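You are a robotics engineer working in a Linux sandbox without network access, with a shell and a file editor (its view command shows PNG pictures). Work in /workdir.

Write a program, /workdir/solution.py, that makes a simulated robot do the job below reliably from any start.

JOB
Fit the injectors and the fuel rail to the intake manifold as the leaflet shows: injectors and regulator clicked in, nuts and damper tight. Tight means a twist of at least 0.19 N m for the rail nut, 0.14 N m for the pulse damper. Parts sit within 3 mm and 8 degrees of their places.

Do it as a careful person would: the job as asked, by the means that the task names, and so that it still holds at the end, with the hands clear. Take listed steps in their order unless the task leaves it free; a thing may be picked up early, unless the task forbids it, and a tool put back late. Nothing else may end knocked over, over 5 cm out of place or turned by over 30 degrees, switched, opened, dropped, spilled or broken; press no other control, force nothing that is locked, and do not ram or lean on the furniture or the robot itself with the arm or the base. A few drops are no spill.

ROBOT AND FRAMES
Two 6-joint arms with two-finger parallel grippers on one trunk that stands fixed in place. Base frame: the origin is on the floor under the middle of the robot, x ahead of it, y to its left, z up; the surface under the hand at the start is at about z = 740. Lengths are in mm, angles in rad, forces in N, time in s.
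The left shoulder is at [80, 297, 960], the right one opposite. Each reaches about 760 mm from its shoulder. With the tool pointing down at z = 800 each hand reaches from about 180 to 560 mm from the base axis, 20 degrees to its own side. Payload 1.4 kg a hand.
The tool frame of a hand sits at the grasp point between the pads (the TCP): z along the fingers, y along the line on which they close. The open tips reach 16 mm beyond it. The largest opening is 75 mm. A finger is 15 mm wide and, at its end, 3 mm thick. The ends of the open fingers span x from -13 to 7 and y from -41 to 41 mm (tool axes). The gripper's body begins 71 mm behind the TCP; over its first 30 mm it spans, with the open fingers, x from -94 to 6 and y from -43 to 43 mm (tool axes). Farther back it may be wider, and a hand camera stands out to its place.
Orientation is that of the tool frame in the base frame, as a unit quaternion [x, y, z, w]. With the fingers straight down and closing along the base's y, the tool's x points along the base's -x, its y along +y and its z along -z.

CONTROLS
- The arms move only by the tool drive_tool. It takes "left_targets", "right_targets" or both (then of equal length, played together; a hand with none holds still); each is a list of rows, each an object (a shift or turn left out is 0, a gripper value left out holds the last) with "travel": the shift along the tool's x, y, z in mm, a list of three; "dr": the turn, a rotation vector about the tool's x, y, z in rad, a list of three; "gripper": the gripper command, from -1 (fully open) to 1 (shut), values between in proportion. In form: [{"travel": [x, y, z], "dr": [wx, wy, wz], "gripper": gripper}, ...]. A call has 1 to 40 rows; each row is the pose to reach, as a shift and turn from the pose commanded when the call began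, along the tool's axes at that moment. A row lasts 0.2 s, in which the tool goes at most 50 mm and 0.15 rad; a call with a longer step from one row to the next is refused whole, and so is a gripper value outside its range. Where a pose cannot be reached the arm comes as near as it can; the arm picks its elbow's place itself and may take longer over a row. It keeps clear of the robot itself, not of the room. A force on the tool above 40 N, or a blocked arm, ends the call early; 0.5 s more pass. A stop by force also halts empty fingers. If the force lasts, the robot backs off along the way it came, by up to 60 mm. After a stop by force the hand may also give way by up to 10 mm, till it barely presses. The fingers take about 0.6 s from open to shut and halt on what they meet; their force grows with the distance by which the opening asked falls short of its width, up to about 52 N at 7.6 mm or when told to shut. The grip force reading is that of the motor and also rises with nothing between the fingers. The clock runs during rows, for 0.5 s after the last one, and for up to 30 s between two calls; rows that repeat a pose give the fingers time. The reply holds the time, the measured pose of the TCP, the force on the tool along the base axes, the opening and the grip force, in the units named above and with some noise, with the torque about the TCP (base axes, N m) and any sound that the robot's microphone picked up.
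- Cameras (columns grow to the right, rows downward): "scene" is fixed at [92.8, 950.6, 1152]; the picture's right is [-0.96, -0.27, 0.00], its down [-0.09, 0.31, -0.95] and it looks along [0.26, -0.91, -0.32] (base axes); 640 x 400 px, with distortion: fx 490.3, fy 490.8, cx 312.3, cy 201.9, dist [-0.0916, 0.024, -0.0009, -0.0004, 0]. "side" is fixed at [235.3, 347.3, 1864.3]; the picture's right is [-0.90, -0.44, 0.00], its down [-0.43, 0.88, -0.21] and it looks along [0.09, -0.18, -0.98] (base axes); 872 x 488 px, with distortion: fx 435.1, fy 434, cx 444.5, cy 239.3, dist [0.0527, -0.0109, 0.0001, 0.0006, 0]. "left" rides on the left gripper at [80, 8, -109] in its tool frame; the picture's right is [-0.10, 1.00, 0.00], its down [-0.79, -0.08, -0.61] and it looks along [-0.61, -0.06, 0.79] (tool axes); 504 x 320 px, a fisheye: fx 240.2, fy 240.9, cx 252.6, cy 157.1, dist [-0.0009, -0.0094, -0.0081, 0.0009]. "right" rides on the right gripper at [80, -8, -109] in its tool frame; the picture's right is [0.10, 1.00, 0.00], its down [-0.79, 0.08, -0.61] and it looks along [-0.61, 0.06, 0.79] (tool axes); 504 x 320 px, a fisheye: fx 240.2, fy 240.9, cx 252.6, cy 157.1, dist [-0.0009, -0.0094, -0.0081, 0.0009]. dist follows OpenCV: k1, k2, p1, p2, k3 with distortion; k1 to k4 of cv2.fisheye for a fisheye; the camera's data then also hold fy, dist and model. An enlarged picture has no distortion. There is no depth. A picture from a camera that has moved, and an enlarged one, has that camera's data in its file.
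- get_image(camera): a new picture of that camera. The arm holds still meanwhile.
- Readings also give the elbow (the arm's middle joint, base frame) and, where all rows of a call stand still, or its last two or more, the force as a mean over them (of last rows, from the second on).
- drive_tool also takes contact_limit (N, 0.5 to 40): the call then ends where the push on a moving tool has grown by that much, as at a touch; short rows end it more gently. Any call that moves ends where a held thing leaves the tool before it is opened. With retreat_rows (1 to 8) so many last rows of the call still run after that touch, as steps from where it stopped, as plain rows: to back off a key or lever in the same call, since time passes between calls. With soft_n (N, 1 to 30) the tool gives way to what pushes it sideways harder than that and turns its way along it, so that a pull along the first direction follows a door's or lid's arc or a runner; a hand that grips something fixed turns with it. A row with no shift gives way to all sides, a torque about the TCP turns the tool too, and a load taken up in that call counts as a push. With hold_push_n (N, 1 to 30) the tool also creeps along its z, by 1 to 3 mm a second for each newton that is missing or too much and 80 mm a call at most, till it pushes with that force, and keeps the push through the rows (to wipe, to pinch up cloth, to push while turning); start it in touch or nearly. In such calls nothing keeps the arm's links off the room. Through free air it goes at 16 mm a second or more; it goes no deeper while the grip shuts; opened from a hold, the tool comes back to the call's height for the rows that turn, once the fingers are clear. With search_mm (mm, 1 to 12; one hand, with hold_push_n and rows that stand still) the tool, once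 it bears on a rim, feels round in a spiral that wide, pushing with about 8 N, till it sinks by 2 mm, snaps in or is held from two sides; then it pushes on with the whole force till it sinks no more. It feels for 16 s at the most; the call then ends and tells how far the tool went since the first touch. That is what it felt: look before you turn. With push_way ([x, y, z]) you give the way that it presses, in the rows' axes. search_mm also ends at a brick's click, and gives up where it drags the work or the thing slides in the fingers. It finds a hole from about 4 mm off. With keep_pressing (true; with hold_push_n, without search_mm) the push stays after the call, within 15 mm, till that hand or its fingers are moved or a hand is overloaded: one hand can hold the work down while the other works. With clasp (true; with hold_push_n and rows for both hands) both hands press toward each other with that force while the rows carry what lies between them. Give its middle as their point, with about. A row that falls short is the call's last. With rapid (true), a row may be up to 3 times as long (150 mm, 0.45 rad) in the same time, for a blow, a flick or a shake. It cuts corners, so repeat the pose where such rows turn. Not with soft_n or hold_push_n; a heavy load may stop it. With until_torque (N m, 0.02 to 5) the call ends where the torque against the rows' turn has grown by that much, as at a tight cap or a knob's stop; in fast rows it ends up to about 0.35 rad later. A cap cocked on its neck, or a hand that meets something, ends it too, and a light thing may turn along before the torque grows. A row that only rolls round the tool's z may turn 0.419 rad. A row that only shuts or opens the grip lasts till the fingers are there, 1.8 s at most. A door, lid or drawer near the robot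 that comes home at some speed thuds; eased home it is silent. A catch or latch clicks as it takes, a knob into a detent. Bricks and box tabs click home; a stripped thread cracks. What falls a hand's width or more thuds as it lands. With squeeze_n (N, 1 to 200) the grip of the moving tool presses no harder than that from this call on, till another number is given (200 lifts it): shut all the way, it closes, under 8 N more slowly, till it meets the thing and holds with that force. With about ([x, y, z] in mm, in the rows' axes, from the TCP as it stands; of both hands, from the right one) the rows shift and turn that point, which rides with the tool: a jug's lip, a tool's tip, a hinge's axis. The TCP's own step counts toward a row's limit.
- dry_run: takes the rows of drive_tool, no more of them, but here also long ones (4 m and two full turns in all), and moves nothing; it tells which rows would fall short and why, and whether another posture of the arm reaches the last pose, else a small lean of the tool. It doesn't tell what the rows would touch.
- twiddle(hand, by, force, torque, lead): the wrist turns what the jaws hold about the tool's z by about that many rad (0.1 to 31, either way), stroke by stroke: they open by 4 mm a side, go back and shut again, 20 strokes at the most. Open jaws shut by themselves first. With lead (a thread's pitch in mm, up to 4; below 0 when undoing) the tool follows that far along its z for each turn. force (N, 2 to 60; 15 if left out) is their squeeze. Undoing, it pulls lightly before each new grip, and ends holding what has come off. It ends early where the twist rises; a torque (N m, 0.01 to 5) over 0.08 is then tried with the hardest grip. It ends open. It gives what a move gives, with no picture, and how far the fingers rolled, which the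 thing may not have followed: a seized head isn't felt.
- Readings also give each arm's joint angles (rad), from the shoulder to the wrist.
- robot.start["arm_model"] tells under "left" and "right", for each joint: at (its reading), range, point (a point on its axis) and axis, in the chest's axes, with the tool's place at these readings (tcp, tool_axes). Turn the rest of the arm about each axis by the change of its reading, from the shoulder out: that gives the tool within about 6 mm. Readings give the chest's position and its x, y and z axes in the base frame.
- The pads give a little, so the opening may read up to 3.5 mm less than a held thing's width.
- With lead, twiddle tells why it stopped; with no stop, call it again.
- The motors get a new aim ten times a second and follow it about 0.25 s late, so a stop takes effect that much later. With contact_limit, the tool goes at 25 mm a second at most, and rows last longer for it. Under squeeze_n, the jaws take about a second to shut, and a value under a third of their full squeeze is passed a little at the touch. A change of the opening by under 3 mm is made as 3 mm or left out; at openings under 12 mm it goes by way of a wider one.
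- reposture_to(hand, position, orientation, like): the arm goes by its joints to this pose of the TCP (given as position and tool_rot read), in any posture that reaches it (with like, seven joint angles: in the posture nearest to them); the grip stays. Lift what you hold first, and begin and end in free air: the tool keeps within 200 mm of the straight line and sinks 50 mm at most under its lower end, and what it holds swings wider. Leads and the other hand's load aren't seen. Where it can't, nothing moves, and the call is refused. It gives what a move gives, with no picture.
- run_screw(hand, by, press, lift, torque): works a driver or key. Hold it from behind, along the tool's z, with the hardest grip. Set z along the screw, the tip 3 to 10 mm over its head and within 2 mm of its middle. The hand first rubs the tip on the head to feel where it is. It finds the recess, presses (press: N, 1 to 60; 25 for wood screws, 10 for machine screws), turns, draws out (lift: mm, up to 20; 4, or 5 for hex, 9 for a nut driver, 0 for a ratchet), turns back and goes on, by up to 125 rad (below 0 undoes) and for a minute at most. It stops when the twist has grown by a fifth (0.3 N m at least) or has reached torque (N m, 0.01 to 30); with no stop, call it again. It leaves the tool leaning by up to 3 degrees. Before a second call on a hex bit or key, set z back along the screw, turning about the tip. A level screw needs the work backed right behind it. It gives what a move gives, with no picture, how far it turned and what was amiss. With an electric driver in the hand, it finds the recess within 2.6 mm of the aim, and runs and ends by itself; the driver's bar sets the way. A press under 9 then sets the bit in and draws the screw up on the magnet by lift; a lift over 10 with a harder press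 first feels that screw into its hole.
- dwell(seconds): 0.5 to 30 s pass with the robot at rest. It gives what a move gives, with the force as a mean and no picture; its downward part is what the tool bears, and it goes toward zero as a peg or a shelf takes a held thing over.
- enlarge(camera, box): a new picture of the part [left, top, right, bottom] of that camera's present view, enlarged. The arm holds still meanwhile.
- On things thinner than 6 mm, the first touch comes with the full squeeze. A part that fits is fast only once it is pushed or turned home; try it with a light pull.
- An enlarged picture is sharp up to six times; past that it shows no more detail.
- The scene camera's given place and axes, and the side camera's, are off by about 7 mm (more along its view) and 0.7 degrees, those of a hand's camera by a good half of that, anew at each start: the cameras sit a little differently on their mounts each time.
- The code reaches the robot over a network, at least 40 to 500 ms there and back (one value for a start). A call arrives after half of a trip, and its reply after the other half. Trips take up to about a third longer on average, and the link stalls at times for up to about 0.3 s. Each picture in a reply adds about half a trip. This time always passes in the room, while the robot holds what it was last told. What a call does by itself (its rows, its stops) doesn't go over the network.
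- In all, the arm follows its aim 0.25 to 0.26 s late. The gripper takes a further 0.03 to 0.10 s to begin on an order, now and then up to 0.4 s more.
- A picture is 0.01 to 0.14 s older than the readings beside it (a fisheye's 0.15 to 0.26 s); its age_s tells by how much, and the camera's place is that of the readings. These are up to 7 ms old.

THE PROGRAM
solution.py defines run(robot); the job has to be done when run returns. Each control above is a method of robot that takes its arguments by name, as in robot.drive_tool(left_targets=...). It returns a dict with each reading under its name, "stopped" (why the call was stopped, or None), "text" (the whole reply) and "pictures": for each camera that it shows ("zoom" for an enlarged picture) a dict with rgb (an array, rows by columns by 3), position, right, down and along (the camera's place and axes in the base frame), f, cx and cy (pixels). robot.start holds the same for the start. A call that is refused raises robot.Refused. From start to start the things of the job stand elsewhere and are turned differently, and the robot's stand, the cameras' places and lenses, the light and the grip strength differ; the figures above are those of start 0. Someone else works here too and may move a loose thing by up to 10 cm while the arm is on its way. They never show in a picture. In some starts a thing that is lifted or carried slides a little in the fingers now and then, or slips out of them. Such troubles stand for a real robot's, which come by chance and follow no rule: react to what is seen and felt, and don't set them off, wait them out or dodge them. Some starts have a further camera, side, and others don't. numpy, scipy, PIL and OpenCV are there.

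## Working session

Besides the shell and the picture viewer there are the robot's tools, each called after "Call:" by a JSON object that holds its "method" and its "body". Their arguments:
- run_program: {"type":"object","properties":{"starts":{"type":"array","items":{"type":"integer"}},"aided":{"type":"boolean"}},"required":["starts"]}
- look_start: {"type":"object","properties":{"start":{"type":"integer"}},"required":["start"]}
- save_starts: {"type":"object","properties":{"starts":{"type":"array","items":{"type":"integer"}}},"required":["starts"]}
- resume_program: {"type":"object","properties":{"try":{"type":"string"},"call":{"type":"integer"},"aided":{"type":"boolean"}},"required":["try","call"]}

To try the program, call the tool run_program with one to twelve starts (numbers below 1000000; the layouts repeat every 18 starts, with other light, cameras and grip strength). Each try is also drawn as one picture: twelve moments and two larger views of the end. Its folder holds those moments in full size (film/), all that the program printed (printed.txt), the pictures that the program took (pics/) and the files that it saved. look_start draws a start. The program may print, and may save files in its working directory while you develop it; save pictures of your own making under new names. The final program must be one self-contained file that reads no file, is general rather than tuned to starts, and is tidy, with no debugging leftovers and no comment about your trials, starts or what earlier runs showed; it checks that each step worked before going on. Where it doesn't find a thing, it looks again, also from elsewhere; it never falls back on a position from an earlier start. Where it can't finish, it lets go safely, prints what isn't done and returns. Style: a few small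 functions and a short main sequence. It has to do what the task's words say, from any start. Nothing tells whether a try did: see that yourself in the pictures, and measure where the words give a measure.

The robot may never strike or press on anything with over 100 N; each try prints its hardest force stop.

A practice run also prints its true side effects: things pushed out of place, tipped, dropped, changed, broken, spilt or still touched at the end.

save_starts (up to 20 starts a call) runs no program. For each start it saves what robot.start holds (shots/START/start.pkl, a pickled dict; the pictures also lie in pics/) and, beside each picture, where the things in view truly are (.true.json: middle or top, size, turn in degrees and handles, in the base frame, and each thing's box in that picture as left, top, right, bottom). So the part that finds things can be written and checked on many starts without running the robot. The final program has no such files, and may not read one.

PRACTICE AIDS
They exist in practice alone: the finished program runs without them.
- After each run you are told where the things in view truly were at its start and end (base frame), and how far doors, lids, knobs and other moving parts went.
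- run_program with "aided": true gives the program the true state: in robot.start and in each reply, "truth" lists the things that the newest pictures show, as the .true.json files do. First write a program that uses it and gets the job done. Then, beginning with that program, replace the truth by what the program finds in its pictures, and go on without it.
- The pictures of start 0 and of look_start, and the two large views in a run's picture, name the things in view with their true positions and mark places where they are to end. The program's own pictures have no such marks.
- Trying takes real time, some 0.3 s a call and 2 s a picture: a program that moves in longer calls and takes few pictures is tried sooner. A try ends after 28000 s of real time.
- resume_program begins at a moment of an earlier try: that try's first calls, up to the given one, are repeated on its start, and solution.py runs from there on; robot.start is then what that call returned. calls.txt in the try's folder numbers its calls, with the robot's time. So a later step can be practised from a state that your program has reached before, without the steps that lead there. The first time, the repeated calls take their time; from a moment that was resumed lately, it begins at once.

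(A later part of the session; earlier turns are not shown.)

```bash
cd /workdir; cat runs/022_start0/log.txt | cut -c1-200
```

```text
[ 831    41] grip right nut h11 t0.15 [ -47.2 -262.4   26.3] z[-0.01 -0.01  1.  ] x[-0.67 -0.74 -0.01]
[ 836    44]   look right nut 0.77 moved [-1.3 -1.8 -0.9] [ -48.4 -264.2   25.4] z[-0.02  0.    1.  ] x[-0.68 -0.74 -0.01]
[ 839    45]   look right nut 0.77 moved [-0.1  0.2 -0.1] [ -48.5 -264.1   25.3] z[-0.02  0.    1.  ] x[-0.68 -0.74 -0.01]
[ 844    47]     gripped right tcp [ -48.6 -264.2   35.7] F [ 0.2 -1.1 -0.2] M [0.02 0.02 0.  ] gap 11.9 
[ 847    49]   hold right 0.72 [ 0.2 -0.4 -0.3  0.7  0.1 -0.9] gap 11.9
[ 855    56]   measure 0.66 0.3s r[-0.6  0.3  0.9] l[0.3 0.2 0.8] hold[ 0.4 -0.4  0.4 -0.1 -0.7  0.2] [ 23.5 -88.2 160.5] z[-0.    0.01  1.  ] x[ 0.5  -0.87  0.01]
[ 866    63]   measure 0.66 0.3s r[-0.   0.2 -0.3] l[-0.2  0.1 -0.3] hold[ 0.2  0.1 -0.1  0.  -1.4 -0.6] [ 25.4 -88.9 150.1] z[-0.01  0.02  1.  ] x[ 0.5  -0.87  0.03]
[ 877    70]   measure 0.65 0.3s r[-0.3  0.3  0.9] l[-0.5 -0.1 -0.3] hold[ 0.2 -0.3  0.7  0.9  1.9 -0.8] [ 25.7 -88.2 153.3] z[-0.   -0.04  1.  ] x[ 0.49 -0.87 -0.03]
[ 879    75]     push4  False right tcp [ 27.3 -86.9 154.7] F [1.7 2.3 7.3] M [-0.11  0.06  0.  ] gap 11.9 load [ 26.7 -87.8 144.7] z[-0.   -0.04  1.  ] x[ 0.49 -0.87 -0.03]
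[ 880    77]     swing 1.05 False [ 28.2 -88.4 154.3] F [-2.9 -1.6  4.2] Mz 0.08 gap 11.9 z 144.3 true [451.0, -88.0, 890.0] -88.0 0
[ 884    79]   strokes t0.15 [-4.19 -7.33]
[ 888    82]   measure 0.63 0.2s r[-0.1 -1.   1.5] [ 26.7 -88.1 145.7] z[-0.02 -0.02  1.  ] x[-0.5  -0.87 -0.03]
[ 891    89]     swing 3.14 False [ 25.9 -88.4 155.4] F [-0.4 -0.1  1.7] Mz 0.06 gap 11.9 z 145.7 true [451.0, -88.0, 890.0] 91.0 0
[ 896    97]     swing 3.15 False [ 25.2 -87.3 155.5] F [-1.8 -1.3  1.1] Mz 0.03 gap 11.9 z 145.1 true [451.0, -88.0, 889.0] -90.0 0
[ 901   104]     swing 3.14 False [ 25.8 -87.7 154.4] F [3.9 1.9 3.2] Mz 0.08 gap 11.9 z 144.4 true [451.0, -88.0, 888.0] 91.0 0
[ 906   108]   measure 0.59 0.2s r[ 1.3 -0.6 -1.6] [ 26.6 -88.  141.1] z[ 0.02 -0.02  1.  ] x[ 0.51 -0.86 -0.02]
[ 909   113]     swing 3.15 False [ 25.8 -89.5 151.6] F [2.8 1.2 2.8] Mz 0.04 gap 11.9 z 141.1 true [451.0, -88.0, 888.0] -89.0 0
[ 914   120]     swing 3.16 False [ 24.8 -88.4 150. ] F [3.6 2.4 3.5] Mz 0.02 gap 11.9 z 140.4 true [451.0, -88.0, 887.0] 91.0 0
[ 919   125]     swing 3.15 False [ 25.3 -88.8 149.4] F [5.1 3.2 1.4] Mz 0.04 gap 11.9 z 139.8 true [451.0, -88.0, 886.0] -89.0 0
[ 924   128]   measure 0.59 0.2s r[ 0.2  0.2 -0.5] [ 26.6 -88.1 138.5] z[ 0.01 -0.02  1.  ] x[ 0.49 -0.87 -0.03]
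[ 927   135]     swing 3.15 False [ 25.3 -89.4 148.2] F [-4.1 -3.1  0.3] Mz 0.0 gap 11.9 z 138.5 true [451.0, -88.0, 886.0] 91.0 0
[ 932   143]     swing 3.15 False [ 25.2 -88.7 148.6] F [5.9 1.2 2.7] Mz 0.06 gap 11.9 z 137.9 true [451.0, -88.0, 885.0] -89.0 0
[ 937   155]     swing 3.15 False [ 24.8 -88.5 147.7] F [5.9 3.7 0.4] Mz 0.07 gap 11.9 z 137.5 true [451.0, -88.0, 885.0] 91.0 0
[ 942   158]   measure 0.59 0.2s r[-0.2  0.1 -0.1] [ 26.5 -88.2 137.2] z[ 0.02 -0.03  1.  ] x[ 0.51 -0.86 -0.04]
[ 945   167]     swing 3.15 False [ 25.3 -89.  147.8] F [5.4 2.5 4.3] Mz 0.06 gap 11.9 z 137.5 true [451.0, -88.0, 884.0] -89.0 0
[ 950   181]     swing 3.15 False [ 24.6 -88.8 146.6] F [-3.4 -1.7  0.5] Mz 0.03 gap 11.9 z 137.5 true [451.0, -88.0, 883.0] 91.0 0
[ 955   192]    !! drive_tool stopped in row 25 (right hand): the torque grew by the amount asked; the commanded pose is now the measured one {} ['stopped in row 25 (right hand): the torque grew by th
[ 955   192]     swing 3.15 True [ 25.6 -89.3 148. ] F [-4.6 -1.7  0.1] Mz -0.02 gap 11.9 z 137.5 true [451.0, -88.0, 883.0] -33.0 0
[ 963   202]     tighten True 0.29 0.80 0.31 11.9 true [451.0, -88.0, 883.0] -47.0 0
[ 968   204]   measure 0.69 0.2s r[-1.2 -0.4  1.1] [ 25.4 -87.7 137.4] z[-0.04  0.    1.  ] x[ 0.26 -0.97  0.01]
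[ 968   204]   seated True 1 true [451.0, -88.0, 883.0] -47.0 0
[ 968   205] grip right nut h10 t0.60 [ -58.1 -311.4   26.4] z[-0.01  0.    1.  ] x[-0.98  0.21 -0.01]
[ 972   207]   look right nut 0.78 moved [-1.  -4.1 -0.6] [ -59.1 -315.6   25.8] z[-0.    0.01  1.  ] x[-0.98  0.22 -0.01]
[ 976   209]   look right nut 0.80 moved [0.1 0.2 0.2] [ -59.  -315.4   26. ] z[-0.    0.02  1.  ] x[-0.98  0.22 -0.  ]
[ 979   210]     gripped right tcp [ -58.5 -314.9   36.1] F [-1.9 -0.8  0. ] M [ 0.01 -0.01 -0.05] gap 15.1 
[ 982   212]   hold right 0.71 [-0.3  0.1  0.9  0.3 -0.1 -2.2] gap 15.1
[ 991   222]   measure 0.61 0.4s r[ 0.  -3.3 -0.4] l[-0.5  0.2  0.7] hold[ 0.6 -0.6  0.   0.1 -0.8 -0.9] [ 25.2  81.7 156.8] z[-0.01  0.02  1.  ] x[ 0.69 -0.72  0.02]
[1002   229]   measure 0.61 0.4s r[ 0.7 -0.1  0.1] l[-0.1 -0.3  0.7] hold[ 0.3 -0.4  0.1 -0.9 -0.8  0.5] [ 24.8  87.  153.7] z[0.03 0.03 1.  ] x[ 0.72 -0.7  -0.  ]
[1013   236]   measure 0.57 0.4s r[-0.6  0.6  1. ] l[-0.1 -0.2  0.6] hold[-0.6  0.8 -0.2  1.3  0.8  0.2] [ 26.1  90.8 154.6] z[ 0.   -0.04  1.  ] x[ 0.72 -0.7  -0.03]
[1024   244]   measure 0.58 0.4s r[-0.5  0.1  1.1] l[-2.2  0.8  1.4] hold[ 0.1 -0.1 -0.2 -2.2 -1.4 -0.9] [ 25.1  87.3 150.9] z[0.02 0.05 1.  ] x[ 0.7  -0.71  0.02]
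[1035   251]   measure 0.60 0.4s r[1.2 0.2 0.5] l[ 0.7 -0.2  0.9] hold[ 0.2 -0.3  0.1  0.2  0.2  0.2] [ 27.2  87.8 150.8] z[0. 0. 1.] x[ 0.71 -0.71 -0.  ]
[1043   256]   measure 0.57 0.4s r[-0.6  0.2 -0.5] l[-0.9  0.6 -0.3] hold[ 0.3 -0.1 -0.1 -0.8 -1.2 -1. ] [ 24.7  87.5 149.2] z[0.   0.03 1.  ] x[ 0.69 -0.72  0.02]
[1052   262]   measure 0.62 0.4s r[-0.5  1.4 -0.4] l[ 1.4 -0.9 -0.6] hold[ 0.2 -0.3  0.1 -0.1  0.   0.4] [ 25.7  89.  150.7] z[-0.01 -0.01  1.  ] x[ 0.71 -0.7   0.  ]
[1054   267]     push4  False right tcp [ 25.5  88.5 154.7] F [-4.1 -3.4  5.9] M [-0.11 -0.02 -0.02] gap 14.9 load [ 25.3  88.2 145. ] z[-0.   -0.01  1.  ] x[ 0.71 -0.7  -0.  ]
[1055   269]     swing 1.05 False [ 27.1  86.9 155. ] F [ 0.8 -0.3  7.7] Mz 0.06 gap 13.8 z 145.3 true [451.0, 88.0, 890.0] -12.0 0
[1059   273]   strokes t0.90 [-4.45 -6.54]
[1063   275]   measure 0.61 0.2s r[-0.   0.5  0.2] [ 25.8  87.1 145.2] z[ 0.02 -0.03  1.  ] x[-0.19 -0.98 -0.03]
[1066   279]     swing 1.58 False [ 25.6  85.8 156. ] F [-3.7 -7.3  0.6] Mz 0.05 gap 11.9 z 145.2 true [451.0, 88.0, 890.0] -105.0 0
[1071   285]     swing 2.10 False [ 24.4  86.  154.2] F [-2.8 -5.5  1.4] Mz 0.0 gap 11.9 z 144.9 true [451.0, 88.0, 889.0] 135.0 0
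[1076   290]     swing 2.11 False [ 24.3  87.5 153.1] F [-2.3 -7.  -2. ] Mz 0.07 gap 15.1 z 144.5 true [451.0, 88.0, 889.0] 15.0 0
[1081   294]     swing 2.10 False [ 23.6  87.6 151.2] F [-1.9 -8.3 -1.9] Mz 0.05 gap 15.4 z 144.1 true [451.0, 88.0, 889.0] -104.0 0
[1086   299]     swing 2.10 False [ 25.5  86.1 153. ] F [-3.8 -6.6  0.6] Mz 0.05 gap 11.9 z 143.7 true [451.0, 88.0, 888.0] 134.0 0
[1091   302]   measure 0.61 0.2s r[ 1.  -1.  -0.4] [ 26.4  87.9 143.1] z[-0.09  0.03  1.  ] x[ 0.96 -0.27  0.09]
[1094   306]     swing 2.10 False [ 23.2  87.2 151.3] F [-3.8 -6.7 -2.2] Mz 0.06 gap 15.1 z 143.1 true [451.0, 88.0, 888.0] 16.0 0
[1099   313]     swing 2.11 False [ 24.8  86.8 151.8] F [-2.6 -6.4  0.3] Mz 0.03 gap 11.9 z 142.7 true [451.0, 88.0, 887.0] -106.0 0
[1104   318]     swing 2.10 False [ 24.8  85.9 150.7] F [-2.  -3.   0.3] Mz 0.0 gap 15.1 z 142.3 true [451.0, 88.0, 887.0] 134.0 0
[1109   323]     swing 2.10 False [ 23.6  87.  150. ] F [-2.1 -6.6 -2.6] Mz 0.09 gap 15.1 z 141.9 true [451.0, 88.0, 887.0] 16.0 0
[1114   326]   measure 0.63 0.2s r[-0.  -0.2 -0.7] [ 26.5  88.  140.7] z[-0.04  0.05  1.  ] x[ 0.96 -0.26  0.05]
[1117   330]     swing 2.11 False [ 25.4  86.4 149.8] F [-4.1 -8.   1.6] Mz 0.04 gap 11.9 z 140.7 true [451.0, 88.0, 886.0] -106.0 0
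[1122   336]     swing 2.10 False [ 25.6  86.9 149.7] F [-4.4 -7.9 -0.3] Mz 0.07 gap 11.9 z 140.3 true [451.0, 88.0, 886.0] 134.0 0
[1127   341]     swing 2.10 False [ 23.9  87.6 148. ] F [-2.4 -5.8  0. ] Mz 0.09 gap 15.1 z 139.9 true [451.0, 88.0, 885.0] 15.0 0
[1132   351]     swing 2.10 False [ 25.9  86.8 149.8] F [1.3 6.2 4.3] Mz 0.08 gap 11.9 z 139.4 true [451.0, 88.0, 885.0] -106.0 0
[1137   354]   measure 0.63 0.2s r[ 0.   0.2 -0.2] [ 26.5  88.  138.7] z[-0.04  0.03  1.  ] x[ 0.96 -0.28  0.05]
[1140   363]     swing 2.10 False [ 23.9  87.6 146.3] F [-1.8 -6.  -2.7] Mz 0.04 gap 15.1 z 138.7 true [451.0, 88.0, 884.0] 133.0 0
[1145   374]     swing 2.11 False [ 24.4  87.2 146.6] F [-3.2 -8.   0.3] Mz 0.05 gap 15.1 z 138.3 true [451.0, 88.0, 884.0] 16.0 0
[1150   384]     swing 2.10 False [ 25.4  86.8 146.5] F [2.  4.2 1.6] Mz -0.01 gap 14.6 z 137.8 true [451.0, 88.0, 884.0] -104.0 0
[1155   392]     swing 2.10 False [ 24.4  87.9 145.3] F [-0.7 -6.6  0.7] Mz 0.04 gap 15.4 z 137.5 true [451.0, 88.0, 883.0] 135.0 0
[1160   396]   measure 0.63 0.2s r[ 0.8  0.  -0.8] [ 26.6  87.9 136.5] z[-0.02  0.06  1.  ] x[ 0.96 -0.26  0.04]
[1163   402]    !! drive_tool stopped in row 19 (right hand): the torque grew by the amount asked; the commanded pose is now the measured one {} ['stopped in row 19 (right hand): the torque grew by th
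[1163   402]     swing 2.11 True [ 25.6  86.9 147.2] F [1.2 2.6 2.2] Mz -0.04 gap 11.9 z 137.5 true [451.0, 88.0, 883.0] 43.0 0
[1174   413]     tighten True 0.30 0.60 0.35 12.2 true [451.0, 88.0, 883.0] 22.0 0
[1179   416]   measure 0.60 0.2s r[-1.2  0.6  0.2] [ 26.6  88.  136.3] z[-0.02 -0.01  1.  ] x[-0.38  0.93 -0.  ]
[1179   416]   seated True 1 true [451.0, 88.0, 883.0] 22.0 0
[1179   417] grip right regulator h23 t1.80 [ 138.3 -287.6   18.6] z[ 0.42 -0.88 -0.23] x[0.91 0.42 0.05]
[1184   421]   look right regulator 0.36 moved [-5.   3.5  0.1] [ 133.3 -284.5   19.7] z[ 0.42 -0.87 -0.25] x[ 0.9   0.44 -0.03]
[1190   423]   look right regulator 0.62 moved [ 0.3 -2.7  1.7] [ 133.6 -287.    20.9] z[ 0.42 -0.88 -0.24] x[0.9  0.43 0.02]
[1196   425]     gripped right tcp [ 143.5 -307.    16. ] F [-6.5 -1.7 -0.1] M [ 0.01 -0.03  0.02] gap 34.8 
[1199   427]   hold right 0.64 [-0.2  0.7 -1.3 -0.1  0.3 -0.6] gap 34.8
[1203   430]   hold right 0.62 [ 0.2 -0.4 -0.1 -0.3 -0.3  1.3] gap 34.8
[1203   431] grip left regulator h35 t0.90 [-82.8  13.3 204.5] z[-0.95 -0.22 -0.23] x[ 0.32 -0.6  -0.73]
[1208   435]   look left regulator 0.61 moved [-1.  -3.  -4.6] [-83.7  10.2 199.8] z[-0.95 -0.22 -0.23] x[ 0.31 -0.61 -0.73]
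[1212   437]   look left regulator 0.61 moved [1.1 1.4 0.1] [-82.5  11.7 199.7] z[-0.95 -0.22 -0.23] x[ 0.31 -0.62 -0.72]
[1216   439]     gripped left tcp [-114.6    4.2  192.7] F [-0.2 -1.7 -0.1] M [ 0.   -0.04  0.08] gap 26.7 
[1221   443]   hold left 0.67 [-0.8  0.4  0.5  0.9  1.5 -0.1] gap 26.7
[1229   451]   measure 0.55 0.4s l[-1.1 -0.8 -3.7] r[-2.6 -1.4 -0.5] hold[ 1.3 -0.2 -0.2 -0.5 -0.4 -3.2] [  -2.8 -161.6  150.6] z[ 0.02 -0.02  1.  ] x[-0.06 -1.   -0.02]
[1240   458]   measure 0.55 0.4s l[1.  0.8 1.1] r[-0.1 -0.2 -0.2] hold[ 0.6 -0.   0.   0.3 -0.5 -1.6] [   2.6 -160.1  157.9] z[-0.01  0.01  1.  ] x[-0.02 -1.    0.01]
[1251   465]   measure 0.53 0.4s l[ 0.4  0.5 -0.9] r[ 0.1 -0.1 -0.1] hold[ 0.  -0.2 -0.  -0.3  0.2  1. ] [  -0.6 -159.1  147.7] z[ 0.01 -0.01  1.  ] x[ 0.02 -1.   -0.01]
[1259   470]   measure 0.51 0.4s l[-1.5 -0.9  0.6] r[-0.1  0.2  0.2] hold[-0.1  0.1  0.   0.1 -0.   0.2] [  -1.5 -161.3  152. ] z[-0.  0.  1.] x[ 0. -1.  0.]
[1270   476]   measure 0.51 0.4s l[-0.4 -0.1 -0.2] r[-0.  0. -0.] hold[ 0.1 -0.  -0.  -0.  -0.  -0.3] [   0.5 -161.   152.1] z[0.   0.01 1.  ] x[-0.   -1.    0.01]
[1281   483]   measure 0.54 0.4s l[1.1 0.9 0.2] r[ 0.1  0.3 -0.1] hold[ 0.1 -0.   0.  -0.1 -0.1 -0.6] [   1.7 -160.7  152.6] z[-0.    0.01  1.  ] x[-0.01 -1.    0.01]
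[1282   486]     push7  False left tcp [   2.3 -161.8  178.5] F [-1.7  5.8  7. ] M [0.17 0.11 0.02] gap 26.5 load [   2.2 -164.2  143.8] z[0.   0.03 1.  ] x[-0.02 -1.    0.03]
[1293   496]   measure 0.57 0.4s l[ 1.2 -0.1 -0.9] r[-0.9 -0.8  0.4] hold[-3.6 -0.7  0.4 -0.9  4.2  0.1] [   1.4 -156.2  156.8] z[ 0.02 -0.08  1.  ] x[ 0.   -1.   -0.08]
[1304   503]   measure 0.50 0.8s l[-2.  -2.   0.5] r[-0.3 -0.1  0.1] hold[-0.3 -0.1 -0.  -0.1  0.5  2.2] [  -1.5 -161.5  153. ] z[ 0.01 -0.01  1.  ] x[ 0.03 -1.   -0.01]
[1315   509]   measure 0.51 0.4s l[ 0.6  0.5 -0. ] r[-0.1  0.2 -0.2] hold[ 0.   0.1  0.1  0.1 -0.4 -0.6] [   0.4 -160.   153.6] z[0.01 0.01 1.  ] x[-0.02 -1.    0.01]
[1324   517]   measure 0.49 2.6s l[ 0.5  0.4 -0.3] r[ 0.  -0.   0.1] hold[ 0.1  0.   0.   0.1 -0.1  0.8] [   0.8 -159.6  149.9] z[ 0.01 -0.    1.  ] x[ 0.01 -1.   -0.  ]
[1325   522]     push7  False left tcp [   2.5 -163.2  177. ] F [-3.7  6.6  6.6] M [0.16 0.07 0.02] gap 26.5 load [   1.9 -164.2  142.7] z[0.01 0.02 1.  ] x[ 0.   -1.    0.02]
[1326   526]    !! drive_tool stopped in row 5 (left hand): it sank and bears again, or is held from two sides; the commanded pose is now the measured one {} ['the left tool went since the first touch
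[1326   526]     push8 {'search_mm': 3} False left tcp [   2.1 -164.   173.5] F [-2.1  5.   1.6] M [-0.15  0.05 -0.02] gap 26.5 load [   1.7 -167.1  139.3] z[0.01 0.08 1.  ] x[-0.01 -1.    0.08]
[1327   528]     push24  False left tcp [   1.5 -167.1  166.1] F [-5.8 18.4 20. ] M [0.76 0.16 0.19] gap 26.5 load [   0.6 -171.3  132.1] z[0.02 0.11 0.99] x[-0.03 -0.99  0.12]
[1328   532]     push30  False left tcp [   1.7 -166.6  159.3] F [-4.4 16.7 28.5] M [ 3.22  0.23 -0.14] gap 26.5 load [   0.7 -170.6  125.2] z[0.03 0.11 0.99] x[-0.03 -0.99  0.11]
[1328   532] Traceback (most recent call last):
  File "solution.py", line 1907, in run
    try: body(bench)
         ~~~~^^^^^^^
  File "solution.py", line 1933, in body
    while len(s.open_seats(b)): fit_part(b,s)
                                ~~~~~~~~^^^^^
  File "solution.py", line 1873, in g
    r = f(*a, **k); after(r, *a, **k); return r
  File "solution.py", line 1789, in fit_part
    raise Trouble(f"the {step.kind.name} does not click in")
<run_path>.Trouble: the regulator does not click in
```

```bash
cd /workdir; ls; ls src dev runs; wc -l src/*.py
```

```text
__pycache__
base.py
build.sh
dev
kin.py
mont.py
pics
res.sh
runs
shots
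solution.py
src
start0
t.py
dev:
c1.py
dimfit.py
e1.py
e2.py
e3.py
e4.py
e5.py
e6.py
ed.py
f1.py
g1.py
k1.py
k2.py
k3.py
lib.py
m1.py
m2.py
m3.py
p1.py
p2.py
p3.py
plan1.py
prof.py
q1.py
run_survey.py
t1.py
t_survey.py
tail_common.py
trace.py
v1.py

runs:
002_start0
003_start14
004_start0
005_start0
006_start0
007_start0
008_start1
008_start10
008_start12
008_start13
008_start15
008_start16
008_start2
008_start5
008_start8
008_start9
009_start0
009_start16
009_start2
009_start9
010_start0
011_start0
011_start15
011_start16
011_start2
011_start5
011_start9
012_start0
013_start0
014_start0
015_start0
016_start0
017_start0
018_start0
019_start0
020_start0
021_start0
022_start0

src:
a_geometry.py
b_models.py
c_view.py
d_arm.py
e_routes.py
f_sight.py
g_find.py
h_survey.py
i_plan.py
j_handle.py
k_screw.py
l_job.py
  247 src/a_geometry.py
  149 src/b_models.py
  131 src/c_view.py
  179 src/d_arm.py
  147 src/e_routes.py
  136 src/f_sight.py
  165 src/g_find.py
  178 src/h_survey.py
  150 src/i_plan.py
  151 src/j_handle.py
   69 src/k_screw.py
  104 src/l_job.py
 1806 total
```

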